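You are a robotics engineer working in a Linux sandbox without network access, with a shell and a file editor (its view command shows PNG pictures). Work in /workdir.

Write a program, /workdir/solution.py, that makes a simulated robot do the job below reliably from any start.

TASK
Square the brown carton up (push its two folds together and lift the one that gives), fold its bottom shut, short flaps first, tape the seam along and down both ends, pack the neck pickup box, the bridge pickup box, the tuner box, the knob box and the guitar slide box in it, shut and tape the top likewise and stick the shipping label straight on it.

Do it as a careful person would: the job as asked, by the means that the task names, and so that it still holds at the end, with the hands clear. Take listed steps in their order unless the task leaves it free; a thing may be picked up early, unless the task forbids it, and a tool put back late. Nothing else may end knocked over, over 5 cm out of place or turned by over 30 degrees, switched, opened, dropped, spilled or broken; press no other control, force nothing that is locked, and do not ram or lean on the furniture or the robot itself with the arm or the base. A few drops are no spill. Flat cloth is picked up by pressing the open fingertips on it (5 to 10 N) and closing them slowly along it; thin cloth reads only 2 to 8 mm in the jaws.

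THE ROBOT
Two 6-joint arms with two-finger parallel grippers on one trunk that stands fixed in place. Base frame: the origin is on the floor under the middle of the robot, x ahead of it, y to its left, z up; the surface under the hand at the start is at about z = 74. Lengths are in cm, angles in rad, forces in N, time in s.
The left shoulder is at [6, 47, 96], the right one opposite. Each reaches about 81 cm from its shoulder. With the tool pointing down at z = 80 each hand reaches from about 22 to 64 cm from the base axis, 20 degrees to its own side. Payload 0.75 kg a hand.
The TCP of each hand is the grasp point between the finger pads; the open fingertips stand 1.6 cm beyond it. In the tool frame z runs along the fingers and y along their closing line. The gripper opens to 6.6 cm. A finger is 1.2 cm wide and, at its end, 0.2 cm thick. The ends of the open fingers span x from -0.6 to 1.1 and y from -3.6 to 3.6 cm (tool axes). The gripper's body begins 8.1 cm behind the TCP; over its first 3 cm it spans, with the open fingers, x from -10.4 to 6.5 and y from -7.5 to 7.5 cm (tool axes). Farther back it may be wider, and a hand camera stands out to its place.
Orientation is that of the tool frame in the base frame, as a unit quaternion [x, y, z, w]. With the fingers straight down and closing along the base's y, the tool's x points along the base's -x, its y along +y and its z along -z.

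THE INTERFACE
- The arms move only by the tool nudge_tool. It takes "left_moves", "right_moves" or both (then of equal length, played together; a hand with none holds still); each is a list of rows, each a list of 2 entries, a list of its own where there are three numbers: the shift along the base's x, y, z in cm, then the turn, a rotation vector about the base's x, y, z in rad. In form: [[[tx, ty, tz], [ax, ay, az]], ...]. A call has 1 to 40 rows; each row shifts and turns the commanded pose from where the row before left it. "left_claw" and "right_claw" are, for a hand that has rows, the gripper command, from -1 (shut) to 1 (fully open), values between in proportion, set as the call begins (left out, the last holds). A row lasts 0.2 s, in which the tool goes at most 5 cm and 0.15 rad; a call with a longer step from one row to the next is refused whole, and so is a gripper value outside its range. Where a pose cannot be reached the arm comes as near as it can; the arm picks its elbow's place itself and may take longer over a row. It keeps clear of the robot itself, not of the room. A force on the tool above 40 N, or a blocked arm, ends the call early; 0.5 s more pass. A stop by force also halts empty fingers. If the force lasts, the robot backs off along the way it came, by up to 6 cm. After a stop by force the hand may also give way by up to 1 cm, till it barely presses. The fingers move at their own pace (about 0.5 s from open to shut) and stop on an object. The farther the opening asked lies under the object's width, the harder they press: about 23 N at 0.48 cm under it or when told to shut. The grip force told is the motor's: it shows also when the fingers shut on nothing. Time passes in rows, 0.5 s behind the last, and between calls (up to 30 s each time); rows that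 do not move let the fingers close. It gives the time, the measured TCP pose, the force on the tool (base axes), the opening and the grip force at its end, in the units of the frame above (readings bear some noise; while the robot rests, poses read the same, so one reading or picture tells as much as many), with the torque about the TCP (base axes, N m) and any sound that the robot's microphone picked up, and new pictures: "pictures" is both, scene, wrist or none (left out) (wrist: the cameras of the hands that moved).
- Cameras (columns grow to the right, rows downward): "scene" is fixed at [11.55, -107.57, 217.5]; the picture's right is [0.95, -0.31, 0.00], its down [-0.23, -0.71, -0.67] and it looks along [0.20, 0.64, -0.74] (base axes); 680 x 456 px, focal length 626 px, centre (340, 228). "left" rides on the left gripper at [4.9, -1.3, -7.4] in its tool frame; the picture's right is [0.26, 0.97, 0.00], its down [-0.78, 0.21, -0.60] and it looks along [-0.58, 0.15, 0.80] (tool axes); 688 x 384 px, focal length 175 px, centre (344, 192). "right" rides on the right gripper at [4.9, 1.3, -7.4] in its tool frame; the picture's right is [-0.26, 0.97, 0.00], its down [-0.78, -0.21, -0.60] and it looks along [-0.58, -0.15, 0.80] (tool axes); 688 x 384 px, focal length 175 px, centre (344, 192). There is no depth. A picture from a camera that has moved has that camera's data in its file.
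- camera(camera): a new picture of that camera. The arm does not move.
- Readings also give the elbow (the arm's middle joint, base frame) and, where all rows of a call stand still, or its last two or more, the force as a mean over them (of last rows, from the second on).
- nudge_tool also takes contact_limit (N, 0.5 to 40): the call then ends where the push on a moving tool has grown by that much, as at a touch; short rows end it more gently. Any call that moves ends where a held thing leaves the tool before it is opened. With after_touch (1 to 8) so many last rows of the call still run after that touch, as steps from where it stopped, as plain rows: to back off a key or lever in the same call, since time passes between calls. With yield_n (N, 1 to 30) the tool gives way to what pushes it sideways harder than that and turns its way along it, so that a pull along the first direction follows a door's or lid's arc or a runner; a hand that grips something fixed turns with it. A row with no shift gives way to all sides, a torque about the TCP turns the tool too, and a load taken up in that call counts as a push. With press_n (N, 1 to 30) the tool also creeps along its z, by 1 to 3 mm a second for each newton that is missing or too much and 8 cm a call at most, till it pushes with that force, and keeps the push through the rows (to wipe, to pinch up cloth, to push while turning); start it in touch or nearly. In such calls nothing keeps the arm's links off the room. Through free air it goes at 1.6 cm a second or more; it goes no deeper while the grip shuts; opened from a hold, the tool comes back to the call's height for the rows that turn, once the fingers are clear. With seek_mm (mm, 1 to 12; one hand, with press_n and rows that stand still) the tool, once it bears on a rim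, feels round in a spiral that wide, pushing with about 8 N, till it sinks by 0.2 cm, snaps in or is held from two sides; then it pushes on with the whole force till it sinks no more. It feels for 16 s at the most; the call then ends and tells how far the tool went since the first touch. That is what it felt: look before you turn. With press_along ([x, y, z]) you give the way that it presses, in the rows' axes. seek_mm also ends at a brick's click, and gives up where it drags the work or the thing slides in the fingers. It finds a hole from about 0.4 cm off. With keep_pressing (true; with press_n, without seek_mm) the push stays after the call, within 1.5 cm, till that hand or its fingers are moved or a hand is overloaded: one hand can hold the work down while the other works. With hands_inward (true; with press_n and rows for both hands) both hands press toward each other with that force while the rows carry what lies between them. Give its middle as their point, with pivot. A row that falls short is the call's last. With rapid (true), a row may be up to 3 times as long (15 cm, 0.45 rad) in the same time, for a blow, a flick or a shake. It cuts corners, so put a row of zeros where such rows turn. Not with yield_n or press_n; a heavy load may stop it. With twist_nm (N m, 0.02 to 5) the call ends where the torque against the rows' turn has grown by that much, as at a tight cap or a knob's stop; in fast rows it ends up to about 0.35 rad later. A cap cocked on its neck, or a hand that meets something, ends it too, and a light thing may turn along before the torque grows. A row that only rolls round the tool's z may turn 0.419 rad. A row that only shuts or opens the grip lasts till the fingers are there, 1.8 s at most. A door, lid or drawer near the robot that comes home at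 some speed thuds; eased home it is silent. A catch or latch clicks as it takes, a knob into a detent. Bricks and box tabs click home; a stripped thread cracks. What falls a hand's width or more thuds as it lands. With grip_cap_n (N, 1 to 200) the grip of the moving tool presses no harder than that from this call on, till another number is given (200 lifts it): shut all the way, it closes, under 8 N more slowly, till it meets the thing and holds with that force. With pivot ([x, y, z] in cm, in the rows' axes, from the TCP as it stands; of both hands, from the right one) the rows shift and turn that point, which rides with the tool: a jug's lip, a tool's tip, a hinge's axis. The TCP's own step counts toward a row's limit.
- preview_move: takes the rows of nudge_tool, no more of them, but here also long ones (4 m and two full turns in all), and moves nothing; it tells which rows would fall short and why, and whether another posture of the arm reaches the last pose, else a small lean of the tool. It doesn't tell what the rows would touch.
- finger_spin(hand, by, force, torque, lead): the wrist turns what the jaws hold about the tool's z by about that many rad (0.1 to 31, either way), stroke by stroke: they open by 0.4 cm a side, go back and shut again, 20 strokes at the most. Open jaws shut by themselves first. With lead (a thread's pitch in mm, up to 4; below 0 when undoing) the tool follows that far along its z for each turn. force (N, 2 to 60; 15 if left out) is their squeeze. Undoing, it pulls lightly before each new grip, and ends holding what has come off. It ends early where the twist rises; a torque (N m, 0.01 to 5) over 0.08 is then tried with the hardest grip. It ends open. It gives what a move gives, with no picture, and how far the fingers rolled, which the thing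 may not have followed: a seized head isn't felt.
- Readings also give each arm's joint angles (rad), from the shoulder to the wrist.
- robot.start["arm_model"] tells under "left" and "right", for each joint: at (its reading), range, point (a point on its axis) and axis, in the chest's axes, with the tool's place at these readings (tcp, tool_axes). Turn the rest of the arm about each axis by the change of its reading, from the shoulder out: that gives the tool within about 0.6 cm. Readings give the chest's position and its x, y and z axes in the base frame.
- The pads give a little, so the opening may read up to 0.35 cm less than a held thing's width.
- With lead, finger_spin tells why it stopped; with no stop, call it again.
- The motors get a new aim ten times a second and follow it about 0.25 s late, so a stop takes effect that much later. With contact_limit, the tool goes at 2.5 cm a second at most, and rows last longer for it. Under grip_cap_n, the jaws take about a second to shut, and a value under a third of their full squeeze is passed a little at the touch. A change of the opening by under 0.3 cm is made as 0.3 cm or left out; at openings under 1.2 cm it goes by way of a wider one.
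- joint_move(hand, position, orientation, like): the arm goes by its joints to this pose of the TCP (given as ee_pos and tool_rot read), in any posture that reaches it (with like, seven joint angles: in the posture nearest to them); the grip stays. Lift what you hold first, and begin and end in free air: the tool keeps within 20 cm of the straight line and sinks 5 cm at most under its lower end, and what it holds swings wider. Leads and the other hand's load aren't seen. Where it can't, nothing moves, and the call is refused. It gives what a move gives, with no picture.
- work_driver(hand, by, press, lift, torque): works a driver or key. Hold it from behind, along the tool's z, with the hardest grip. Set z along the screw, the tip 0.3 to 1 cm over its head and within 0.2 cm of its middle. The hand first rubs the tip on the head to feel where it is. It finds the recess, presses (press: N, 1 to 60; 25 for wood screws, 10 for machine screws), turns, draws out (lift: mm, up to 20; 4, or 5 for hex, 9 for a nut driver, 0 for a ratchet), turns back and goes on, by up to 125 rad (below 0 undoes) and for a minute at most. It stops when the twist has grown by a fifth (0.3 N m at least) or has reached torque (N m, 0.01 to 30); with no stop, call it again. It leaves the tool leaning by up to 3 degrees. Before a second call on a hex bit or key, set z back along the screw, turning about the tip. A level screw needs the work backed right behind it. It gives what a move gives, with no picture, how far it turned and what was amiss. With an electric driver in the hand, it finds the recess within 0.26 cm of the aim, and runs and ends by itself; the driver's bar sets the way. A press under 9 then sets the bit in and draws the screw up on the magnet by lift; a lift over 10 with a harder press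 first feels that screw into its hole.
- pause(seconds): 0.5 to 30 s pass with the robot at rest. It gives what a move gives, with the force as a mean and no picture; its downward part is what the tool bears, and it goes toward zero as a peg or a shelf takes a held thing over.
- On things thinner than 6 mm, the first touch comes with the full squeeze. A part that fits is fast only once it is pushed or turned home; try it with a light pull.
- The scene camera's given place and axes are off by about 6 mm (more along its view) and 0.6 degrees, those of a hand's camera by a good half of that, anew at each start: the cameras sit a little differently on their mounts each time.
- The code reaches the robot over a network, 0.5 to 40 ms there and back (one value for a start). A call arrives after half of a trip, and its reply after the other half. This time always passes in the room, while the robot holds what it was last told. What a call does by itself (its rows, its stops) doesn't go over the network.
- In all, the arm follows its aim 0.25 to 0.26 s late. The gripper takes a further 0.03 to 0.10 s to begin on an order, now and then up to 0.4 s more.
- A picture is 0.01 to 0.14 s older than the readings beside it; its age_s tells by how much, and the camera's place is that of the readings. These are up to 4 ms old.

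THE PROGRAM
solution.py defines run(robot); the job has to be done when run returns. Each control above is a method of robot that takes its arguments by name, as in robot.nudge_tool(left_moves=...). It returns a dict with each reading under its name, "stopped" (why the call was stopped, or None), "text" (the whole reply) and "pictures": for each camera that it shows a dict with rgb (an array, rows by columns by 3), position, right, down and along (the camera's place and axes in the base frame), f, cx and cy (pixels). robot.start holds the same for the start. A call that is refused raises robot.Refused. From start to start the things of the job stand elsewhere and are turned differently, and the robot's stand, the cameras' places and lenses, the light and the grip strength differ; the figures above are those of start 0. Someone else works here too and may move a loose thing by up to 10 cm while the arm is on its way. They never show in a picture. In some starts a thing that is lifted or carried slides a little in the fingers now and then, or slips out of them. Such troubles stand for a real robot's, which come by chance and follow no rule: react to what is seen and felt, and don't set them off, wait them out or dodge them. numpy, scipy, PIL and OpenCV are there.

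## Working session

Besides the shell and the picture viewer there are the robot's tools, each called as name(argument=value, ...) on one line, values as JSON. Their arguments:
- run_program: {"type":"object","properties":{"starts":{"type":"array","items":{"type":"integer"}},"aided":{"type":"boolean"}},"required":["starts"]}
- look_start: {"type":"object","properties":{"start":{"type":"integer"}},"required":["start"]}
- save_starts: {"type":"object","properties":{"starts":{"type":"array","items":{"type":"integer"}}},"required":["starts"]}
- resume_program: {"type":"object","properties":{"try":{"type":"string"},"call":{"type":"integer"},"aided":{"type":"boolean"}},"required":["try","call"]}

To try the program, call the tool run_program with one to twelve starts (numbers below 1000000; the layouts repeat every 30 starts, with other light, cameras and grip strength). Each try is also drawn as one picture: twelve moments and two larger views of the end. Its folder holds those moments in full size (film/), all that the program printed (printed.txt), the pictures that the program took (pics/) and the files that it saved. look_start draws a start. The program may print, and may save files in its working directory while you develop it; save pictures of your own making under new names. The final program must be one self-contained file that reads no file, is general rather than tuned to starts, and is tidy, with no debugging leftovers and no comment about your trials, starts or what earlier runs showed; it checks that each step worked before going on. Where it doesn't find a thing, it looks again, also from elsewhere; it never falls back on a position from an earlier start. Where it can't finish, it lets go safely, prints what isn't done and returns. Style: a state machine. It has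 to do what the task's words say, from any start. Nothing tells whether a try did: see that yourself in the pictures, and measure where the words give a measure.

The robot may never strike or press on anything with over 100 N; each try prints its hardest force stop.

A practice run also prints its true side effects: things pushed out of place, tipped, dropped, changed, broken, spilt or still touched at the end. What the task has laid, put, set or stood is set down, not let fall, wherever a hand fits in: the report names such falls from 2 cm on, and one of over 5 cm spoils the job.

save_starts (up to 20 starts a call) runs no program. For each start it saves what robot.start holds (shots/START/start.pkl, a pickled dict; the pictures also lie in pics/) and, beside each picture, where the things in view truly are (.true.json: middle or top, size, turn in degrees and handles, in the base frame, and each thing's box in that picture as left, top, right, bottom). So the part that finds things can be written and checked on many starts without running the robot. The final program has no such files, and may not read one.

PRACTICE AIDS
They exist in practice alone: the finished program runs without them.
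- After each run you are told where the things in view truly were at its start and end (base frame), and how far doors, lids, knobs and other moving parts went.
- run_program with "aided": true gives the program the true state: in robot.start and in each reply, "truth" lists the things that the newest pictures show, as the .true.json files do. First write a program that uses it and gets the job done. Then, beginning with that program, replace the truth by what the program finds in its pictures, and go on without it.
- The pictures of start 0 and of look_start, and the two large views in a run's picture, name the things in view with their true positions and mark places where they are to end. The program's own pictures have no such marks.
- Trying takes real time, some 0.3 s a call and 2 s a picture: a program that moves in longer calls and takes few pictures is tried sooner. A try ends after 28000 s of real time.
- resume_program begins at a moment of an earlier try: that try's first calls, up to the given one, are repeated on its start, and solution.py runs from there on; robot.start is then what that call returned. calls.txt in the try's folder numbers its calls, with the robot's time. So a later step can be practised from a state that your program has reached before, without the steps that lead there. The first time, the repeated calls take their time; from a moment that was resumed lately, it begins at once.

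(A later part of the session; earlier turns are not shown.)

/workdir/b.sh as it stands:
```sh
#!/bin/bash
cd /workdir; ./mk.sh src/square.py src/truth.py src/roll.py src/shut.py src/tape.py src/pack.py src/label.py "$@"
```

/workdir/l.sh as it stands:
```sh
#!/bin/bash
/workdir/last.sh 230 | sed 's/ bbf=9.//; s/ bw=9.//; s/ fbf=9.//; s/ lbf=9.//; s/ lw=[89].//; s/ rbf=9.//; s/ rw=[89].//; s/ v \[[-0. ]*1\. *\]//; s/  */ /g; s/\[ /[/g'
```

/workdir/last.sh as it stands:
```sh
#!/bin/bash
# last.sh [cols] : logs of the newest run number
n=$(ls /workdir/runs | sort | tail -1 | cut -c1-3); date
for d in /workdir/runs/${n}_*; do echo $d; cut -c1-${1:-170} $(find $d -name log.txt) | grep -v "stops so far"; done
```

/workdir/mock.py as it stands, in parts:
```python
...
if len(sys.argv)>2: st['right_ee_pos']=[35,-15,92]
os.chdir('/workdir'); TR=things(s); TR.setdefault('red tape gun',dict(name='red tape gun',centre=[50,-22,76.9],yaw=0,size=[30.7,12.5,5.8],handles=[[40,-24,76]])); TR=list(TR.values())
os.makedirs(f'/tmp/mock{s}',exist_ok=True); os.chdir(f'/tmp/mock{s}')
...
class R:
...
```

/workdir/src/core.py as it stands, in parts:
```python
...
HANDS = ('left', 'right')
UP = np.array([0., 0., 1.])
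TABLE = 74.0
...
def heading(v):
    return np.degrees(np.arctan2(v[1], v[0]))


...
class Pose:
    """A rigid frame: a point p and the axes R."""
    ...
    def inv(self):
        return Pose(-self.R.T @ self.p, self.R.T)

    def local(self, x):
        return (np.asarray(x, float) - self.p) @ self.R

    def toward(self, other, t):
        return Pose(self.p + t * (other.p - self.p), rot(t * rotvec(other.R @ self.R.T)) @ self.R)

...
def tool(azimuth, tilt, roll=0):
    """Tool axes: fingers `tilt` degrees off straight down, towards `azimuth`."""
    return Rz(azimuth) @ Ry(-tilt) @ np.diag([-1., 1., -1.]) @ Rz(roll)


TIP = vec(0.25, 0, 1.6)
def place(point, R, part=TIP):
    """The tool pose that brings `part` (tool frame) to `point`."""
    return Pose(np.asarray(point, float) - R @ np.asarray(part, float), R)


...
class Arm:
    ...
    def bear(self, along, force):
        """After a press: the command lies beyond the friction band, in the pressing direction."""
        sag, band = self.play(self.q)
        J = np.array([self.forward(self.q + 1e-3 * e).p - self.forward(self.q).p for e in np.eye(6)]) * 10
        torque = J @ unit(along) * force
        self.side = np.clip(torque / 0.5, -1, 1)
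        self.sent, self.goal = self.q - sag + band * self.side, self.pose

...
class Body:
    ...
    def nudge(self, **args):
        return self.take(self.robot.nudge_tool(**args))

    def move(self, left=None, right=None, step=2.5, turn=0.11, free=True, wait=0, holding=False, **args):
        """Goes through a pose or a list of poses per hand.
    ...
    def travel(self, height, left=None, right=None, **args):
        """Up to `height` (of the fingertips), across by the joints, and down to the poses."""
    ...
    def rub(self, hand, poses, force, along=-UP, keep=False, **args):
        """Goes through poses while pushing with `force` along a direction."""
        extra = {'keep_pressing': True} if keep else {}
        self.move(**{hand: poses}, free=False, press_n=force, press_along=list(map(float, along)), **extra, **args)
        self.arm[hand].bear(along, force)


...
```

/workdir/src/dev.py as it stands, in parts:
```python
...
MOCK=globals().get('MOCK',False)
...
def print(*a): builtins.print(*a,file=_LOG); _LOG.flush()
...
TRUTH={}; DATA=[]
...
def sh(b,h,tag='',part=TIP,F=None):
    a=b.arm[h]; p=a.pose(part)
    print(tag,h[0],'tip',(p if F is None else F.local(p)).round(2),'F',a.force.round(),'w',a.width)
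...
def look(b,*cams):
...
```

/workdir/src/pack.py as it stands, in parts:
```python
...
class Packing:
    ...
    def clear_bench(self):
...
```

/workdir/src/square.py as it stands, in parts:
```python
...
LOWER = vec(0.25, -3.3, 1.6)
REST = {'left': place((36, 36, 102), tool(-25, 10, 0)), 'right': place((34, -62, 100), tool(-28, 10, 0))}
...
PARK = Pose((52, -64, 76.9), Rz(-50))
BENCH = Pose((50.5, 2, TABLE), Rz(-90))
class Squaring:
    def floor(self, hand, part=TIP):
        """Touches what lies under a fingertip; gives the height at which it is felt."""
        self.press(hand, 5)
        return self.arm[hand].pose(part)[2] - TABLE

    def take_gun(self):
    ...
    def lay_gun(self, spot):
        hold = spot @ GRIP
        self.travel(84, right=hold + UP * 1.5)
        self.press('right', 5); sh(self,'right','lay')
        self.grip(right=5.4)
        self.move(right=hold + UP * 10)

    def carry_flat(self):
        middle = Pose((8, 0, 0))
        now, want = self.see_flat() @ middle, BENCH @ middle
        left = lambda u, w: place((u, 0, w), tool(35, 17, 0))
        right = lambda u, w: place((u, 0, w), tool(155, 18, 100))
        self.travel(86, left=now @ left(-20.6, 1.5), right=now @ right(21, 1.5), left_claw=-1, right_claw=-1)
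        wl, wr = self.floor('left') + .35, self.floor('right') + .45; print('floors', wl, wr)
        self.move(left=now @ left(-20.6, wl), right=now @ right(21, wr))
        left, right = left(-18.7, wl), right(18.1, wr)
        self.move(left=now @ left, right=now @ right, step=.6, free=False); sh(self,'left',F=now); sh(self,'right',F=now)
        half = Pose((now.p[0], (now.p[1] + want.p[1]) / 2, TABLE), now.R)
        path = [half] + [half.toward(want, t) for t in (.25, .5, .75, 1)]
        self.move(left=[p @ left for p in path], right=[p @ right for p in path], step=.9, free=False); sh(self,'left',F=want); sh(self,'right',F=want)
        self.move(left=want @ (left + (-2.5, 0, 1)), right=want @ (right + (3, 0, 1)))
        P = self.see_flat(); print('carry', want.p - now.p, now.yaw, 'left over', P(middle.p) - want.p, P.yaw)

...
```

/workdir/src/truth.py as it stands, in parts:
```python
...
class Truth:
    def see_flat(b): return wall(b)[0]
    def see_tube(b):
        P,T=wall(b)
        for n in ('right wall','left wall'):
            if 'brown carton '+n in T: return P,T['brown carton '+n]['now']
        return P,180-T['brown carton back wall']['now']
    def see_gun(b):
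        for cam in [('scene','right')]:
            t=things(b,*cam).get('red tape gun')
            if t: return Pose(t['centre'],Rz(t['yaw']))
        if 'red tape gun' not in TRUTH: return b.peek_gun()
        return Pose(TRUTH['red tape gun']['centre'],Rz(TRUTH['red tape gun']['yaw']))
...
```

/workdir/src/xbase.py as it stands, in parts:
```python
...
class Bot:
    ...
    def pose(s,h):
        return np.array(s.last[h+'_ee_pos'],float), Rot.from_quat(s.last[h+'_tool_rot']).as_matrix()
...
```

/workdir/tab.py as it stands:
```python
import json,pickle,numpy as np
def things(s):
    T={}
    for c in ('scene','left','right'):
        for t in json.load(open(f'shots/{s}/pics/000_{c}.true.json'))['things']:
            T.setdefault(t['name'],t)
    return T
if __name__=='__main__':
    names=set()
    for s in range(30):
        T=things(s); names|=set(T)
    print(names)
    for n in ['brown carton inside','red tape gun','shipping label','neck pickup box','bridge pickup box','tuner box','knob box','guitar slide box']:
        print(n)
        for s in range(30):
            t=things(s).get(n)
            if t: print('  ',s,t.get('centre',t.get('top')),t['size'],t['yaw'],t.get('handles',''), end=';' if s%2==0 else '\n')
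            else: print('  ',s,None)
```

```bash
cd /workdir; for i in 7 8 9 10 11 12 13 14; do echo "## e$i"; cat src/e$i.py | cut -c1-220; done
```

```text
## e7
def run(robot):
    b=Body(robot)
    P=Pose((48.6,16.4,74),Rz(-85)); U,V=P.R[:,0],P.R[:,1]
    F=vec(.25,-3.3,1.6)
    RL=tool(0,45,90); RR=tool(75,20,100)
    b.move(left=place(P(2,-15.5,8),RL),right=place(P(30,-3,9),RR,F),left_claw=-1,right_claw=1,pictures='scene')
    sh(b,'left',F=P); sh(b,'right',part=F,F=P)
    b.move(left=place(P(2,-15.5,2),RL),right=place(P(30,-3,2),RR,F))
    sh(b,'left',F=P); sh(b,'right',part=F,F=P)
    b.press('left',3); sh(b,'left',F=P); b.press('left',3,rows=6);sh(b,'left','touch',F=P); zl=b.left.pose(TIP)[2]-74
    b.press('right',3); sh(b,'right','touch',F,P); b.press('right',3,rows=6);sh(b,'right','touch',F,P); zr=b.right.pose(F)[2]-74
    for i in range(3):
        b.move(left=place(P(2,-15,zl+.6),RL),right=place(P(29,-3,zr+.2),RR,F)); sh(b,'left',F=P); sh(b,'right',part=F,F=P)
    b.move(left=place(P(2,-11.8,zl+.6),RL),step=.5); sh(b,'left',F=P); cart(b)
    b.press('left',10,keep=True); sh(b,'left','pin',F=P); cart(b)
    P=P+V*1.
    b.move(right=place(P(26,-2,zr+.2),RR,F),step=.5,free=False); sh(b,'right',part=F,F=P); cart(b)
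    for a in (8,15,25,40,55,70,85,95):
        t=np.radians(a); r=15.2; d=min(2.,a/12); RR=tool(75-a*.2,20+min(25,a*.7),100)
        b.move(right=place(P(11+r*np.cos(t)-.5,-2,zr+.5+r*np.sin(t)),RR,F-[0,0,d]),step=.7,free=False,pictures='scene' if a in(40,95) else 'none'); sh(b,'right',part=F,F=P); cart(b,a)
    b.move(right=b.right.goal,wait=10,free=False); cart(b)
    for i in range(4):
        b.move(right=b.right.goal+U*2.5); cart(b)
    b.move(right=b.right.goal,wait=15,pictures='scene'); cart(b)
## e8
def run(robot):
    import time
    b=Bot(robot); rng=np.random.default_rng(0)
    for r,z,t,az in ((40,98,0,25),(52,95,10,-5),(62,100,45,10),(30,96,10,10),(48,98,40,30)):
        base={}
        for h,s in (('left',-1),('right',1)):
            a=s*az; R=tool(a,t,30*s); base[h]=ik(h,SH[h]*[1,1,0]+Rz(a)@[r,0,z],R)
        q={h:base[h].copy() for h in base}
        b.go(**{h:fk(h,q[h]) for h in q})
        for i in range(12):
            for h in q: q[h]=base[h]+rng.uniform(-1,1,6)*(.06 if i<8 else .15)*[1,.7,1,1,1,1]
            b.go(**{h:fk(h,q[h]) for h in q},step=1. if i%2 else 4.)
## e9
def run(robot):
    b=Body(robot)
    P=Pose((50.3,17,74),Rz(-83)); U,V=P.R[:,0],P.R[:,1]
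    F=vec(.25,-3.3,1.6)
    look(b,'scene')
    b.move(right=b.right.goal+UP*1.5-V*1); cart(b)
    for i in range(3):
        b.move(right=b.right.goal+U*3+UP*1.5-V*1); cart(b)
    b.move(right=b.right.goal,wait=25,pictures='scene'); cart(b)
    b.move(right=b.right.goal,wait=39); cart(b)
## e10
def gunpose(roller,lean,az=0):
    R=Rz(az)@Ry(-lean)@np.array([[0,1,0],[0,0,-1],[-1,0,0.]])
    return place(roller,R,(14.1,-5,0))
GRIP=place((-4.6,-1.76,-.9),tool(0,35,0),(0,0,0))
def tr(b,tag=''):
    print(tag,[t for t in b.reply['truth'] if 'tape' in t['name']])
def run(robot):
    b=Body(robot)
    G=Pose((46.2,-24.3,76.9),Rz(5))
    T=G@GRIP
    RL=tool(-70,30,0)
    b.move(right=T+UP*10,left=place((44,14,82),RL),right_claw=.6,left_claw=1)
    b.reach(right=T+UP*4,left=place((44,14,77),RL),pictures='wrist')
    b.reach(right=T,step=1)
    b.press('left',8,keep=True)
    b.grip(right=0,wait=6); sh(b,'right')
    b.move(right=T+UP*18,pictures='both'); tr(b)
    b.reach(right=gunpose((52,-3,84),30)@GRIP,pictures='both'); tr(b); look(b,'left')
    b.reach(right=gunpose((52,-3,79),30)@GRIP,pictures='both'); tr(b); look(b,'left')
    b.press('right',3); sh(b,'right'); print((b.right.pose@GRIP.inv())(14.1,-5,0)); look(b,'left','right','scene'); tr(b)
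    for i in range(3):
        b.move(right=b.right.goal+vec(-4,0,0),step=.6,free=False,pictures='both'); sh(b,'right'); look(b,'left'); tr(b)
    b.move(right=b.right.goal+vec(-2,0,6),step=.6,free=False,pictures='both'); sh(b,'right'); look(b,'left'); tr(b)
## e11
def run(robot):
    b=Body(robot)
    b.move(right=b.right.goal+UP*6,left=b.left.goal+vec(0,12,12))
    N=vec(42,10,88); R=tool(-30,5,0)
    far=aim('left',N,8,R,(344,40))+vec(0,8,6)
    b.move(left=far)
    for k,G in enumerate([Rz(60),Rz(60)@Rx(65),Rz(60)@Rx(-65),Rz(60)@Ry(25)]):
        b.reach(right=place(N,G,(14.1,-5,0))@GRIP)
        b.reach(left=aim('left',N,8,R,(344,40))); look(b,'left')
        b.move(left=far)
## e12
def run(robot):
    b=Body(robot)
    P=where(b); U,V=P.R[:,0],P.R[:,1]; Y=P.yaw+90
    F=vec(.25,-3.3,1.6)
    RL=tool(Y-5,45,90); RR=tool(Y+70,22,105)
    b.move(left=place(P(2,-15.5,8),RL),right=place(P(29,-3,9),RR,F),left_claw=-1,right_claw=1)
    b.move(left=place(P(2,-15.5,1.5),RL),right=place(P(29,-3,1.5),RR,F))
    b.press('left',5); sh(b,'left','touch',F=P); zl=b.left.pose(TIP)[2]-74
    b.press('right',5); sh(b,'right','touch',F,P); zr=b.right.pose(F)[2]-74
    b.reach(left=place(P(2,-15,zl+.65),RL),right=place(P(28.5,-3,zr+.3),RR,F),tolerance=.15); sh(b,'left',F=P); sh(b,'right',part=F,F=P)
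    b.move(left=place(P(2,-12,zl+.65),RL),step=.5); sh(b,'left',F=P); cart(b)
    b.press('left',10,keep=True,rows=8); sh(b,'left','pin',F=P); cart(b)
    P=where(b); U,V=P.R[:,0],P.R[:,1]
    b.move(right=place(P(26.2,-3,zr+.2),RR,F),step=.5,free=False); sh(b,'right',part=F,F=P); cart(b)
    def arc(a):
        t=np.radians(a); RR=tool(Y+70-a*.15,22+min(28,a*1.),105)
        return place(P(11+15.5*np.cos(t),-3,zr+15.5*np.sin(t)),RR,F-[0,0,min(1.8,a/12)])
    for A in ((5,10),(15,20,30),(45,60),(75,90)):
        b.move(right=[arc(a) for a in A],step=.7,free=False); sh(b,'right',part=F,F=P); cart(b,A[-1])
    b.move(right=[arc(a) for a in (75,60,45)],step=1.,free=False); cart(b)
    b.move(right=b.right.goal+U*4+UP*3); cart(b)
    RL2=tool(Y-70,25,20)
    b.move(left=[b.left.goal+UP*2-V*2,place(P(-2,-17,14),tool(Y-30,35,60)),place(P(-12,0,14),RL2),place(P(-10,0,4.5),RL2)],left_claw=1); cart(b)
    b.move(left=place(P(6,0,4.5),RL2),step=1,pictures='scene'); cart(b)
    b.move(left=b.left.goal-U*4+UP*8)
    P=where(b); U,V=P.R[:,0],P.R[:,1]; Y=P.yaw+90; print(P.p,P.yaw)
    RL=tool(Y-20,52,90)
    b.move(left=[place(P(-14,-16,12),tool(Y-40,40,60)),place(P(-2,-16,4),RL),place(P(-2,-11.3,1.8),RL)],left_claw=-1)
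    b.press('left',10,keep=True); sh(b,'left','pin',F=P); cart(b)
    def arc2(a):
        t=np.radians(a); RR=tool(Y+65,50,110)
        return place(P(11+13*np.cos(t)+.3*np.sin(t),-1,13*np.sin(t)-.3*np.cos(t)),RR)
    b.move(right=arc2(35)+U*4+UP*3,right_claw=-1); b.move(right=arc2(35)); cart(b)
    for top in (120,140,155):
        b.move(right=[arc2(a) for a in range(50 if top==120 else 75,top+1,5)],step=1.,free=False,pictures='scene'); sh(b,'right',F=P); cart(b,top)
        b.move(right=[arc2(a) for a in range(top,54 if top==120 else 69,-5)],step=1.,free=False,wait=3); sh(b,'right',F=P); cart(b,'back')
## e13
import re
def scan(b,h,R,y,z):
    a=b.arm[h]; T=place((42,y,z),R)
    rows=[[(T.p-a.pose.p).tolist(),rotvec(T.R@a.pose.R.T).tolist()]]+[[[-1,0,0],[0,0,0]]]*26
    t=b.robot.preview_move(**{h+'_moves':rows})['text']
    m=re.search(r'\(row (\d+): ([^;]*)',t)
    return '  -  ' if not m else '%3d%s'%(43-int(m.group(1)),'b ' if 'body' in m.group(2) else 'p ' if 'posture' in m.group(2) else 's ' if 'stret' in m.group(2) else '? ')
def run(robot):
    b=Body(robot)
    b.move(left=Pose((40,25,95),tool(-20,20,20)),right=Pose((45,-30,100),tool(20,10,0)))
    for roll in (90,0,-90):
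        for az in (0,-30,-60):
            print('roll',roll,'az',az,' | '.join(''.join(scan(b,'left',tool(az,t,roll),12,z) for t in (0,30,45,60)) for z in (74.5,82,92)))
    P=where(b); U,V=P.R[:,0],P.R[:,1]; Y=P.yaw+90
    F=vec(.25,-3.3,1.6)
    RL=tool(Y-25,45,110); RR=tool(Y+70,22,105)
    b.move(left=place(P(2,-15.5,8),RL),right=place(P(29,-3,9),RR,F),left_claw=-1,right_claw=1)
    b.move(left=place(P(2,-15.5,1.5),RL),right=place(P(28.7,-3,1.5),RR,F))
    b.press('left',5); sh(b,'left','touch',F=P); zl=b.left.pose(TIP)[2]-74
    b.press('right',5); sh(b,'right','touch',F,P); zr=b.right.pose(F)[2]-74
    b.reach(left=place(P(2,-15,zl+.65),RL),right=place(P(28.5,-3,zr+.3),RR,F),tolerance=.15); sh(b,'left',F=P); sh(b,'right',part=F,F=P)
    b.move(left=place(P(2,-12,zl+.65),RL),step=.5); sh(b,'left',F=P); cart(b)
    b.press('left',10,keep=True,rows=8); sh(b,'left','pin',F=P); cart(b)
    P=where(b); U,V=P.R[:,0],P.R[:,1]
    b.move(right=place(P(26.2,-3,zr+.2),RR,F),step=.5,free=False); sh(b,'right',part=F,F=P); cart(b)
    def arc(a):
        t=np.radians(a); RR=tool(Y+70-a*.15,22+min(28,a*1.),105)
        return place(P(11+15.5*np.cos(t),-3,zr+15.5*np.sin(t)),RR,F-[0,0,min(1.8,a/12)])
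    for A in ((5,10),(15,20,30),(45,60),(75,90)):
        b.move(right=[arc(a) for a in A],step=.7,free=False); sh(b,'right',part=F,F=P); cart(b,A[-1])
    b.move(right=[arc(a) for a in (75,60,45)],step=1.,free=False); cart(b)
    b.move(right=b.right.goal+U*4+UP*3,pictures='scene'); cart(b)
## e14
def run(robot):
    b=Body(robot)
    P=where(b); U,V=P.R[:,0],P.R[:,1]; Y=P.yaw+90
    F=vec(.25,-3.3,1.6)
    RL=tool(Y,38,90); RR=tool(Y+70,22,105)
    b.move(left=place(P(2,-15.5,8),RL),right=place(P(29,-3,9),RR,F),left_claw=-1,right_claw=1)
    b.move(left=place(P(2,-15.5,1.5),RL),right=place(P(28.7,-3,1.5),RR,F))
    b.press('left',5); sh(b,'left','touch',F=P); zl=b.left.pose(TIP)[2]-74
    b.press('right',5); sh(b,'right','touch',F,P); zr=b.right.pose(F)[2]-74
    b.reach(left=place(P(2,-15,zl+.65),RL),right=place(P(28.5,-3,zr+.3),RR,F),tolerance=.15); sh(b,'left',F=P); sh(b,'right',part=F,F=P)
    b.move(left=place(P(2,-12,zl+.65),RL),step=.5); sh(b,'left',F=P); cart(b)
    b.press('left',10,keep=True,rows=8); sh(b,'left','pin',F=P); cart(b)
    P=where(b); U,V=P.R[:,0],P.R[:,1]
    b.move(right=place(P(26.2,-3,zr+.2),RR,F),step=.5,free=False); sh(b,'right',part=F,F=P); cart(b)
    def arc(a):
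        t=np.radians(a); RR=tool(Y+70-a*.15,22+min(28,a*1.),105)
        return place(P(11+15.5*np.cos(t),-3,zr+15.5*np.sin(t)),RR,F-[0,0,min(1.8,a/12)])
    for A in ((5,10),(15,20,30),(45,60),(75,90)):
        b.move(right=[arc(a) for a in A],step=.7,free=False); sh(b,'right',part=F,F=P); cart(b,A[-1])
    b.move(right=[arc(a) for a in (75,60,45)],step=1.,free=False); cart(b)
    b.move(right=b.right.goal+U*4+UP*3); cart(b)
    RL2=tool(Y-70,25,20)
    b.move(left=[b.left.goal+UP*2-V*1,place(P(-2,-17,14),tool(Y-30,35,60)),place(P(-12,0,14),RL2),place(P(-10,0,4.5),RL2)],left_claw=1); cart(b)
    b.move(left=place(P(6,0,4.5),RL2),step=1,pictures='scene'); cart(b)
    b.move(left=b.left.goal-U*4+UP*8)
    P=where(b); U,V=P.R[:,0],P.R[:,1]; Y=P.yaw+90; print(P.p,P.yaw)
    RL=tool(Y,45,90)
    b.move(left=[place(P(-14,-16,14),tool(Y-40,35,60)),place(P(-2,-15,8),RL),place(P(-2,-10.5,1.8),RL)],left_claw=-1)
    b.press('left',10,keep=True); sh(b,'left','pin',F=P); cart(b)
    def arc2(a):
        t=np.radians(a); RR=tool(Y+65,50,110)
        return place(P(11+13*np.cos(t)+.3*np.sin(t),-3,13*np.sin(t)-.3*np.cos(t)),RR)
    b.move(right=arc2(35)+U*4+UP*3,right_claw=-1); b.move(right=arc2(35)); cart(b)
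    for top in (120,140,155):
        b.move(right=[arc2(a) for a in range(50 if top==120 else 75,top+1,5)],step=1.,free=False,pictures='scene'); sh(b,'right',F=P); cart(b,top)
        b.move(right=[arc2(a) for a in range(top,54 if top==120 else 69,-5)],step=1.,free=False,wait=3); sh(b,'right',F=P); cart(b,'back')
```

```bash
cd /workdir; for r in 007 008 009 010 011; do echo "## $r"; cat runs/${r}_*/printed.txt | cut -c1-150 | head -36; done
```

```text
## 007
## 008
## 009
## 010
## 011
```

```bash
cd /workdir; cat > src/t4.py <<'EOF'
class Job(Truth,Squaring,Turning,Shutting,Carrying,Taping,Packing,Labelling,Body):
    def drag(self):
        now=self.see_flat(); mid=Pose((8,0,0))
        spots={'left':(-7,0),'right':(24,-4)}
        def on(P,h,w):
            p=P(*spots[h],w); d=p-self.arm[h].shoulder
            return place(p,tool(heading(d),np.clip((np.hypot(*d[:2])-48)*1.,4,17)))
        self.travel(86,**{h:on(now,h,2.2) for h in HANDS},left_claw=-1,right_claw=-1)
        self.nudge(left_moves=[self.STILL]*12,right_moves=[self.STILL]*12,press_n=6,press_along=[0,0,-1.])
        for a in self.arm.values(): a.bear(-UP,6)
        w={h:a.pose(TIP)[2]-TABLE for h,a in self.arm.items()}; sh(self,'left',F=now); sh(self,'right',F=now)
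        a,e=now@mid,BENCH@mid
        half=Pose((a.p[0],(a.p[1]+e.p[1])/2,TABLE),a.R)
        path=[p@mid.inv() for p in [half]+[half.toward(e,t) for t in (.25,.5,.75,1)]]
        self.move(**{h:[on(p,h,w[h]) for p in path] for h in HANDS},step=.9,free=False,press_n=6,press_along=[0,0,-1.],wait=3)
        for a in self.arm.values(): a.bear(-UP,6)
        sh(self,'left',F=BENCH); sh(self,'right',F=BENCH)
        self.move(**{h:a.goal+UP*3 for h,a in self.arm.items()})
        P=self.see_flat(); print('drag',BENCH.p-now.p,now.yaw,'left over',P.p-BENCH.p,P.yaw)
    def squeeze(self):
        P=self.see_flat(); U,V,Y=P.R[:,0],P.R[:,1],P.yaw+90
        lift=tool(Y+70,20,105); stop=lambda u,w:place(P(u,0,w),tool(Y-25,32,-25))
        self.travel(84,left=stop(-12.8,1.5),right=place(P(28.7,0,1.5),lift,LOWER),right_claw=1)
        wl,wr=self.floor('left'),self.floor('right',LOWER); print('floors',wl,wr)
        self.move(right=place(P(28.7,0,wr+.25),lift,LOWER))
        self.rub('left',stop(-11,wl),5,step=.4,keep=True)
        def rep(tag):
            Q,a=self.see_tube(); print(tag,'a=%.0f'%a,'P',P.local(Q.p)[:2],'L',P.local(self.left.pose(TIP)),self.left.force.round(),'R',P.local(self.right.pose(LOWER)),self.right.force.round()); return a
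        self.move(right=place(P(26,0,wr+.25),lift,LOWER),step=.4,free=False); rep('touch')
        self.move(right=place(P(25.5,0,wr+3),lift,LOWER),step=.4,free=False); rep('lift')
        for k in range(1,8):
            self.move(left=self.left.goal+U*.9,step=.3,free=False,press_n=5,press_along=[0,0,-1.],keep_pressing=True)
            self.move(right=place(P(25.5-k*.9,0,wr+3+k*.3),tool(Y+70,20+k,105),LOWER),step=.3,free=False)
            if rep(k)>20: break
        look(self,'scene')
def put(n,P,**k):
    if MOCK: TRUTH[n].update(centre=P.p,yaw=P.yaw,**k)
def run(robot):
    self=b=Job(robot); b.erect=False; S=lambda s:print('=====',s,b.reply['time_s'])
    try:
        b.travel(95,**REST); b.see_flat()
        home=b.see_gun(); b.take_gun(); b.lay_gun(PARK); put('red tape gun',PARK); b.travel(92,right=REST['right'])
        S('clear'); b.clear_bench()
        S('drag'); b.drag()
        if MOCK: b.see_flat=lambda:BENCH; b.see_tube=lambda:(BENCH,0)
        S('squeeze'); b.squeeze()
    except (Failed,AssertionError) as e: print('FAILED',repr(e)); look(b,'scene','left','right')
EOF
./b.sh src/t4.py; for s in 3 8 9 29 0; do python3 mock.py $s; done
python3 - <<'EOF'
from tab import things
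for s in range(30):
    t=things(s)['brown carton']; print(s,t['centre'][:2],t['yaw'],end='; ')
EOF
```

```text
mock ok 39 calls 75 s
mock ok 39 calls 79 s
mock: limit right ['travel:286', 'move:250'] [ 28.87   1.38 103.41] [ 1.13  0.82  0.36 -0.    1.97  1.13]
mock ok 39 calls 76 s
mock ok 39 calls 75 s
mock ok 39 calls 76 sTraceback (most recent call last):
  File "<stdin>", line 3, in <module>
KeyError: 'brown carton'
```

run_program(starts=[3,8,9,29], aided=true)

```text
start 3: the program ran to its end; ended at 76 s after 85 calls; force stops 0; side effects: ship carton right is still touched; ship carton left is still touched; picture: runs/107_start3/film.png
truly, at the start (base frame, cm): brown carton middle [43.2, 10.2, 74.2], turned -77.0 degrees; neck pickup box middle [36.5, 30.8, 75.8], turned 98.0 degrees; brown carton inside top [38.8, 9.2, 82.3], turned -77.0 degrees; bridge pickup box middle [51.2, 33.0, 75.8], turned -96.0 degrees; tuner box middle [40.3, 42.0, 75.7], turned 13.0 degrees; knob box middle [44.1, 52.0, 75.3], turned 49.0 degrees; guitar slide box middle [44.0, -39.5, 75.5], turned 65.0 degrees; shipping label middle [61.5, 40.8, 81.5], turned -79.0 degrees; brown carton back bottom flap middle [37.9, -7.4, 75.1], turned to 0.0 degrees (shut 90.0, open 0.0); brown carton front bottom flap middle [34.3, 8.1, 74.2], turned to 0.0 degrees (shut 90.0, open 0.0); brown carton left bottom flap middle [34.0, 11.2, 74.8], turned to 0.0 degrees (shut 90.0, open 0.0); brown carton back wall middle [46.8, -5.4, 75.1], turned to 178.0 degrees (shut 90.0, open 0.0); brown carton left wall middle [42.5, 13.1, 74.8], turned to 2.0 degrees (shut 90.0, open 0.0); brown carton left top flap middle [51.0, 15.1, 74.8], turned to 0.0 degrees (shut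 90.0, open 0.0); brown carton back top flap middle [55.7, -3.4, 75.1], turned to 0.0 degrees (shut 90.0, open 0.0); brown carton front top flap middle [52.1, 12.2, 74.2], turned to 0.0 degrees (shut 90.0, open 0.0)
truly, at the end (base frame, cm): brown carton middle [51.3, 5.0, 75.4], turned -87.0 degrees; neck pickup box middle [36.5, 30.8, 75.8], turned 98.0 degrees; brown carton inside top [46.8, 5.6, 83.5], turned -87.0 degrees; bridge pickup box middle [51.2, 33.0, 75.8], turned -96.0 degrees; tuner box middle [40.3, 42.0, 75.7], turned 13.0 degrees; knob box middle [44.1, 52.0, 75.3], turned 49.0 degrees; guitar slide box middle [44.0, -39.5, 75.5], turned 65.0 degrees; shipping label middle [61.5, 40.8, 81.5], turned -79.0 degrees; brown carton left wall middle [51.2, 8.0, 75.7], turned to 2.0 degrees (shut 90.0, open 0.0); brown carton back wall middle [52.2, -10.8, 78.0], turned to 178.0 degrees (shut 90.0, open 0.0); brown carton left bottom flap middle [42.4, 7.6, 75.7], turned to 0.0 degrees (shut 90.0, open 0.0); brown carton left top flap middle [59.9, 8.5, 75.7], turned to 0.0 degrees (shut 90.0, open 0.0); brown carton back top flap middle [61.3, -10.3, 78.0], turned to 0.0 degrees (shut 90.0, open 0.0); brown carton front bottom flap middle [42.2, 4.5, 75.4], turned to 0.1 degrees (shut 90.0, open 0.0); brown carton back bottom flap middle [43.1, -11.3, 78.0], turned to 0.0 degrees (shut 90.0, open 0.0); carton leaflet middle [76.4, 10.9, 87.3], turned -89.0 degrees
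truly, parts that move: brown carton back bottom flap turns from 90 (shut) to 0 (open) degrees: 0 at the start, 0 to 0 on the way, 0 at the end; brown carton front bottom flap turns from 90 (shut) to 0 (open) degrees: 0 at the start, 0 to 0.1 on the way, 0.1 at the end; brown carton left bottom flap turns from 90 (shut) to 0 (open) degrees: 0 at the start, 0 to 0 on the way, 0 at the end; brown carton back wall turns from 90 (shut) to 0 (open) degrees: 178 at the start, 178 to 178 on the way, 178 at the end; brown carton left wall turns from 90 (shut) to 0 (open) degrees: 2 at the start, 2 to 2 on the way, 2 at the end; brown carton left top flap turns from 90 (shut) to 0 (open) degrees: 0 at the start, 0 to 0 on the way, 0 at the end; brown carton back top flap turns from 90 (shut) to 0 (open) degrees: 0 at the start, 0 to 0 on the way, 0 at the end; brown carton front top flap turns from 90 (shut) to 0 (open) degrees: 0 at the start, 0 to 0.1 on the way, 0.1 at the end

start 8: the program ran to its end; ended at 45 s after 38 calls; force stops 1, the hardest at 40 N; side effects: ship carton left top is still touched; picture: runs/107_start8/film.png
truly, at the start (base frame, cm): brown carton middle [33.1, 14.1, 74.2], turned -93.0 degrees; neck pickup box middle [30.2, 41.0, 75.8], turned -123.0 degrees; brown carton inside top [28.6, 14.3, 82.3], turned -93.0 degrees; bridge pickup box middle [41.4, 40.6, 75.8], turned -59.0 degrees; tuner box middle [31.4, 54.5, 75.7], turned 59.0 degrees; knob box middle [42.5, 60.3, 75.3], turned 175.0 degrees; guitar slide box middle [43.1, -33.6, 75.5], turned -19.0 degrees; shipping label middle [51.9, 43.7, 81.5], turned -75.0 degrees; brown carton back wall middle [32.2, -1.9, 75.1], turned to 178.0 degrees (shut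 90.0, open 0.0); brown carton back bottom flap middle [23.1, -1.4, 75.1], turned to 0.0 degrees (shut 90.0, open 0.0); brown carton back top flap middle [41.3, -2.4, 75.1], turned to 0.0 degrees (shut 90.0, open 0.0); brown carton front bottom flap middle [23.9, 14.5, 74.2], turned to 0.0 degrees (shut 90.0, open 0.0); brown carton left wall middle [33.2, 17.1, 74.8], turned to 2.0 degrees (shut 90.0, open 0.0); brown carton left bottom flap middle [24.5, 17.5, 74.8], turned to 0.0 degrees (shut 90.0, open 0.0); brown carton front top flap middle [42.2, 13.6, 74.2], turned to 0.0 degrees (shut 90.0, open 0.0); brown carton left top flap middle [42.0, 16.6, 74.8], turned to 0.0 degrees (shut 90.0, open 0.0)
truly, at the end (base frame, cm): neck pickup box middle [30.2, 41.0, 75.8], turned -123.0 degrees; brown carton inside top [34.1, 9.9, 82.3], turned -100.0 degrees; bridge pickup box middle [41.4, 40.6, 75.8], turned -59.0 degrees; tuner box middle [31.4, 54.5, 75.7], turned 59.0 degrees; knob box middle [42.5, 60.3, 75.3], turned 175.0 degrees; guitar slide box middle [43.1, -33.6, 75.5], turned -19.0 degrees; shipping label middle [51.9, 43.7, 81.5], turned -75.0 degrees; brown carton left top flap middle [47.6, 10.5, 74.8], turned to 0.3 degrees (shut 90.0, open 0.0); brown carton front top flap middle [47.4, 7.5, 74.2], turned to 0.0 degrees (shut 90.0, open 0.0); brown carton left wall middle [39.0, 12.0, 74.8], turned to 2.0 degrees (shut 90.0, open 0.0); brown carton right top flap middle [43.7, -11.2, 74.5], turned to 0.2 degrees (shut 90.0, open 0.0); brown carton right wall middle [35.1, -9.6, 74.5], turned to 2.0 degrees (shut 90.0, open 0.0); brown carton back top flap middle [44.7, -8.3, 75.1], turned to 0.1 degrees (shut 90.0, open 0.0); brown carton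 back wall middle [35.7, -6.7, 75.1], turned to 178.0 degrees (shut 90.0, open 0.0); brown carton left bottom flap middle [30.4, 13.6, 74.8], turned to 0.0 degrees (shut 90.0, open 0.0); brown carton front bottom flap middle [29.5, 10.7, 74.2], turned to 0.0 degrees (shut 90.0, open 0.0)
truly, parts that move: brown carton back wall turns from 90 (shut) to 0 (open) degrees: 178 at the start, 178 to 178 on the way, 178 at the end; brown carton back bottom flap turns from 90 (shut) to 0 (open) degrees: 0 at the start, 0 to 0 on the way, 0 at the end; brown carton back top flap turns from 90 (shut) to 0 (open) degrees: 0 at the start, 0 to 0.1 on the way, 0.1 at the end; brown carton front bottom flap turns from 90 (shut) to 0 (open) degrees: 0 at the start, 0 to 0 on the way, 0 at the end; brown carton left wall turns from 90 (shut) to 0 (open) degrees: 2 at the start, 2 to 2 on the way, 2 at the end; brown carton left bottom flap turns from 90 (shut) to 0 (open) degrees: 0 at the start, 0 to 0 on the way, 0 at the end; brown carton front top flap turns from 90 (shut) to 0 (open) degrees: 0 at the start, 0 to 0 on the way, 0 at the end; brown carton left top flap turns from 90 (shut) to 0 (open) degrees: 0 at the start, 0 to 0.3 on the way, 0.3 at the end

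start 9: the program crashed; ended at 44 s after 41 calls; force stops 0; side effects: none; picture: runs/107_start9/film.png
truly, at the start (base frame, cm): brown carton middle [43.8, 14.0, 74.2], turned -90.0 degrees; neck pickup box middle [50.1, 52.0, 75.8], turned -2.0 degrees; brown carton inside top [39.3, 14.0, 82.3], turned -90.0 degrees; bridge pickup box middle [35.5, 34.9, 75.8], turned 162.0 degrees; tuner box middle [28.7, 44.9, 75.7], turned 91.0 degrees; knob box middle [61.7, 25.6, 75.3], turned -106.0 degrees; guitar slide box middle [45.7, -43.9, 75.5], turned 77.0 degrees; shipping label middle [54.3, 38.0, 81.5], turned -90.0 degrees; brown carton back bottom flap middle [34.7, -2.0, 75.1], turned to 0.0 degrees (shut 90.0, open 0.0); brown carton right bottom flap middle [35.1, -5.0, 74.5], turned to -0.0 degrees (shut 90.0, open 0.0); label feeder middle [56.9, 38.0, 77.7], turned -90.0 degrees; brown carton front bottom flap middle [34.7, 14.0, 74.2], turned to 0.0 degrees (shut 90.0, open 0.0); brown carton back wall middle [43.8, -2.0, 75.1], turned to 178.0 degrees (shut 90.0, open 0.0); brown carton left bottom flap middle [35.1, 17.0, 74.8], turned to 0.0 degrees (shut 90.0, open 0.0); brown carton right wall middle [43.8, -5.0, 74.5], turned to 2.0 degrees (shut 90.0, open 0.0); brown carton left wall middle [43.8, 17.0, 74.8], turned to 2.0 degrees (shut 90.0, open 0.0)
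truly, at the end (base frame, cm): neck pickup box middle [50.1, 52.0, 75.8], turned -2.0 degrees; bridge pickup box middle [35.5, 34.9, 75.8], turned 162.0 degrees; tuner box middle [28.7, 44.9, 75.7], turned 91.0 degrees; knob box middle [61.7, 25.6, 75.3], turned -106.0 degrees; guitar slide box middle [45.7, -43.9, 75.5], turned 77.0 degrees; shipping label middle [54.3, 38.0, 81.5], turned -90.0 degrees; brown carton left wall middle [47.3, 11.3, 74.8], turned to 2.0 degrees (shut 90.0, open 0.0); brown carton left top flap middle [56.0, 10.9, 74.8], turned to 0.0 degrees (shut 90.0, open 0.0); brown carton right wall middle [46.2, -10.7, 74.5], turned to 2.0 degrees (shut 90.0, open 0.0); brown carton left bottom flap middle [38.5, 11.8, 74.8], turned to -0.0 degrees (shut 90.0, open 0.0); brown carton right top flap middle [55.0, -11.0, 74.5], turned to 0.2 degrees (shut 90.0, open 0.0); brown carton front bottom flap middle [38.0, 8.8, 74.2], turned to 0.1 degrees (shut 90.0, open 0.0); brown carton back wall middle [46.4, -7.6, 75.1], turned to 178.0 degrees (shut 90.0, open 0.0); brown carton right bottom flap middle [37.5, -10.2, 74.5], turned to 0.1 degrees (shut 90.0, open 0.0); brown carton back top flap middle [55.5, -8.1, 75.1], turned to 0.1 degrees (shut 90.0, open 0.0); brown carton back bottom flap middle [37.3, -7.2, 75.1], turned to 0.0 degrees (shut 90.0, open 0.0)
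truly, parts that move: brown carton back bottom flap turns from 90 (shut) to 0 (open) degrees: 0 at the start, 0 to 0 on the way, 0 at the end; brown carton right bottom flap turns from 90 (shut) to 0 (open) degrees: -0 at the start, -0 to 0.1 on the way, 0.1 at the end; brown carton front bottom flap turns from 90 (shut) to 0 (open) degrees: 0 at the start, 0 to 0.1 on the way, 0.1 at the end; brown carton back wall turns from 90 (shut) to 0 (open) degrees: 178 at the start, 178 to 178 on the way, 178 at the end; brown carton left bottom flap turns from 90 (shut) to 0 (open) degrees: 0 at the start, 0 to 0 on the way, -0 at the end; brown carton right wall turns from 90 (shut) to 0 (open) degrees: 2 at the start, 2 to 2 on the way, 2 at the end; brown carton left wall turns from 90 (shut) to 0 (open) degrees: 2 at the start, 2 to 2 on the way, 2 at the end; brown carton left top flap turns from 90 (shut) to 0 (open) degrees: 0 at the start, 0 to 0 on the way, 0 at the end
Traceback (most recent call last):
  File "solution.py", line 1027, in run
    S('squeeze'); b.squeeze()
                  ~~~~~~~~~^^
  File "solution.py", line 1002, in squeeze
    P=self.see_flat(); U,V,Y=P.R[:,0],P.R[:,1],P.yaw+90
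  File "solution.py", line 503, in see_flat
    def see_flat(b): return wall(b)[0]
                            ~~~~~~~^^^
TypeError: 'NoneType' object is not subscriptable

start 29: the program ran to its end; ended at 76 s after 89 calls; force stops 0; side effects: none; picture: runs/107_start29/film.png
truly, at the start (base frame, cm): neck pickup box middle [36.8, 34.0, 75.8], turned -90.0 degrees; brown carton inside top [44.3, 14.0, 82.3], turned -90.0 degrees; bridge pickup box middle [67.3, 27.5, 75.8], turned 180.0 degrees; tuner box middle [38.9, 50.2, 75.7], turned -179.0 degrees; knob box middle [51.9, 53.0, 75.3], turned -15.0 degrees; guitar slide box middle [53.2, -39.3, 75.5], turned -28.0 degrees; shipping label middle [59.3, 38.0, 81.5], turned -90.0 degrees; brown carton back bottom flap middle [39.7, -2.0, 75.1], turned to 0.0 degrees (shut 90.0, open 0.0); brown carton right bottom flap middle [40.1, -5.0, 74.5], turned to -0.0 degrees (shut 90.0, open 0.0); brown carton front bottom flap middle [39.7, 14.0, 74.2], turned to 0.0 degrees (shut 90.0, open 0.0); brown carton left bottom flap middle [40.1, 17.0, 74.8], turned to 0.0 degrees (shut 90.0, open 0.0); brown carton back wall middle [48.8, -2.0, 75.1], turned to 178.0 degrees (shut 90.0, open 0.0); brown carton right wall middle [48.8, -5.0, 74.5], turned to 2.0 degrees (shut 90.0, open 0.0); brown carton left wall middle [48.8, 17.0, 74.8], turned to 2.0 degrees (shut 90.0, open 0.0); brown carton back top flap middle [57.9, -2.0, 75.1], turned to 0.0 degrees (shut 90.0, open 0.0); brown carton front top flap middle [57.9, 14.0, 74.2], turned to 0.0 degrees (shut 90.0, open 0.0)
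truly, at the end (base frame, cm): brown carton middle [54.1, 7.0, 74.2], turned -90.0 degrees; neck pickup box middle [36.8, 34.0, 75.8], turned -90.0 degrees; brown carton inside top [49.6, 7.0, 82.3], turned -90.0 degrees; bridge pickup box middle [67.3, 27.5, 75.8], turned 180.0 degrees; tuner box middle [38.9, 50.2, 75.7], turned -179.0 degrees; knob box middle [51.9, 53.0, 75.3], turned -15.0 degrees; guitar slide box middle [53.2, -39.3, 75.5], turned -28.0 degrees; shipping label middle [59.3, 38.0, 81.5], turned -90.0 degrees; brown carton left wall middle [54.1, 10.0, 74.8], turned to 2.0 degrees (shut 90.0, open 0.0); brown carton left top flap middle [62.8, 10.0, 74.8], turned to 0.0 degrees (shut 90.0, open 0.0); brown carton back wall middle [54.1, -9.0, 75.1], turned to 178.0 degrees (shut 90.0, open 0.0); brown carton left bottom flap middle [45.3, 10.0, 74.8], turned to 0.0 degrees (shut 90.0, open 0.0); brown carton back top flap middle [63.2, -9.0, 75.1], turned to 0.2 degrees (shut 90.0, open 0.0); brown carton front top flap middle [63.2, 7.0, 74.2], turned to 0.3 degrees (shut 90.0, open 0.0); brown carton right bottom flap middle [45.3, -12.0, 74.4], turned to -0.1 degrees (shut 90.0, open 0.0); brown carton front bottom flap middle [44.9, 7.0, 74.2], turned to 0.1 degrees (shut 90.0, open 0.0)
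truly, parts that move: brown carton back bottom flap turns from 90 (shut) to 0 (open) degrees: 0 at the start, 0 to 0.1 on the way, 0.1 at the end; brown carton right bottom flap turns from 90 (shut) to 0 (open) degrees: -0 at the start, -0.1 to 0.1 on the way, -0.1 at the end; brown carton front bottom flap turns from 90 (shut) to 0 (open) degrees: 0 at the start, 0 to 0.1 on the way, 0.1 at the end; brown carton left bottom flap turns from 90 (shut) to 0 (open) degrees: 0 at the start, 0 to 0 on the way, 0 at the end; brown carton back wall turns from 90 (shut) to 0 (open) degrees: 178 at the start, 177.9 to 178 on the way, 178 at the end; brown carton right wall turns from 90 (shut) to 0 (open) degrees: 2 at the start, 2 to 2 on the way, 2 at the end; brown carton left wall turns from 90 (shut) to 0 (open) degrees: 2 at the start, 2 to 2.1 on the way, 2 at the end; brown carton back top flap turns from 90 (shut) to 0 (open) degrees: 0 at the start, 0 to 0.2 on the way, 0.2 at the end
```

```bash
cd /workdir; ./l.sh | grep -v '^gun\|^lay'
```

```text
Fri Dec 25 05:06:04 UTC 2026
/workdir/runs/107_start29
===== clear 28.6
===== drag 28.6
 l tip [-7.12 -0.2 1.01] F [-0. 0. 8.] w 0.0
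 r tip [24.07 -4.4 1.04] F [-4. -2. 7.] w 0.0
 l tip [-7.48 0.68 1.32] F [-4. 5. 4.] w 0.0
 r tip [23.85 -3.45 0.12] F [2. 0. 3.] w 0.0
drag [1.7 -12. 0. ] -89.99999999999999 left over [0.3 5.2 0. ] -92.0
===== squeeze 42.1
floors 0.618665897470251 -0.22407208684825264
touch a=2 P [-0.35 -0.11] L [-11.08 0.77 0.64] [-7. 7. 9.] R [26.88 0.31 0.14] [-11. -8. 4.]
lift a=2 P [-0.36 -0.01] L [-11.08 0.77 0.64] [-8. 8. 8.] R [26.83 0.71 2.61] [1. -3. -7.]
1 a=2 P [-0.18 0.7 ] L [-10.89 1.37 0.64] [-11. 12. 7.] R [26.95 1.43 3.05] [6. -4. -4.]
2 a=2 P [-0.82 1.07] L [-10.81 1.73 0.61] [-13. 16. 12.] R [26.96 1.96 3.38] [2. -10. -3.]
3 a=2 P [-0.73 1.58] L [-10.78 2.11 0.62] [-12. 17. 10.] R [26.97 2.44 3.38] [-8. -17. 4.]
4 a=2 P [-0.75 1.98] L [-10.76 2.42 0.63] [-13. 21. 11.] R [26.97 2.92 3.53] [-11. -22. 4.]
5 a=2 P [-0.84 2.37] L [-10.74 2.87 0.64] [-13. 23. 10.] R [26.93 3.49 3.78] [-10. -22. 3.]
6 a=2 P [-0.86 2.87] L [-10.71 3.3 0.63] [-16. 26. 10.] R [26.95 4.05 4.07] [-10. -25. 4.]
STOP stopped in row 3 (right hand): the arm was blocked (hand on something outside); the comman
FAILED Failed('stopped in row 3 (right hand): the arm was blocked (hand on something outside); the commanded pose is now the measured one')
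/workdir/runs/107_start3
===== clear 30.7
===== drag 30.7
 l tip [-7.12 -0.53 1. ] F [-1. 1. 9.] w 0.0
 r tip [24.22 -3.82 1.13] F [2. 1. 7.] w 0.0
 l tip [-6.69 -0.04 1.53] F [-6. 4. 10.] w 0.0
 r tip [21.91 -4.47 0.82] F [-2. 4. 7.] w 0.0
drag [7.3 -8.2 0. ] -77.0 left over [-2.3 3.5 0. ] -87.0
===== squeeze 44.4
floors 0.3583486394404929 0.14224009121186043
touch a=2 P [0.14 -0. ] L [-10.72 0.38 0.36] [-8. 9. 9.] R [27.39 0.22 0.41] [-11. -8. 5.]
lift a=2 P [0.14 0.1 ] L [-10.72 0.44 0.37] [-7. 6. 10.] R [27.3 0.57 2.66] [2. -5. -6.]
1 a=2 P [0.27 0.69] L [-10.56 1.11 0.37] [-11. 13. 11.] R [27.41 1.1 3.2 ] [-1. -9. -4.]
2 a=2 P [-0.24 1.21] L [-10.44 1.49 0.36] [-12. 17. 10.] R [27.5 1.52 3.4 ] [3. -10. -3.]
3 a=2 P [-0.22 1.61] L [-10.36 1.94 0.39] [-12. 19. 9.] R [27.56 1.88 3.61] [0. -13. -5.]
4 a=2 P [-0.19 2.11] L [-10.3 2.45 0.39] [-12. 22. 11.] R [27.61 2.48 4.01] [-3. -18. -2.]
5 a=2 P [-0.16 2.71] L [-10.19 3.01 0.38] [-13. 25. 10.] R [27.69 3.06 4.31] [-1. -21. -2.]
STOP stopped in row 4 (right hand): the arm was blocked (hand on something outside); the comman
FAILED Failed('stopped in row 4 (right hand): the arm was blocked (hand on something outside); the commanded pose is now the measured one')
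/workdir/runs/107_start8
===== clear 30.0
===== drag 30.0
 l tip [-7.37 -0.31 1.36] F [0. -0. 7.] w 0.0
 r tip [24.25 -4.57 1.11] F [-0. -1. 9.] w 0.0
STOP stopped in row 29 (right hand): the force on the tool passed its limit at 40 N (the readin
FAILED Failed('stopped in row 29 (right hand): the force on the tool passed its limit at 40 N (the readings are from after the stop); the commanded pose is now the measured one')
/workdir/runs/107_start9
===== clear 29.5
===== drag 29.5
 l tip [-7.06 -0.12 1.16] F [-1. -0. 8.] w 0.0
 r tip [23.91 -4.49 1.26] F [-1. 1. 8.] w 0.0
 l tip [-6.84 0. 1.26] F [-16. 13. 11.] w 0.0
 r tip [24.16 -4. 0.14] F [-6. -4. 2.] w 0.0
drag [6.7 -12. 0. ] -89.99999999999999 left over [-3.4 6.3 0. ] -92.99999999999999
===== squeeze 44.0
```

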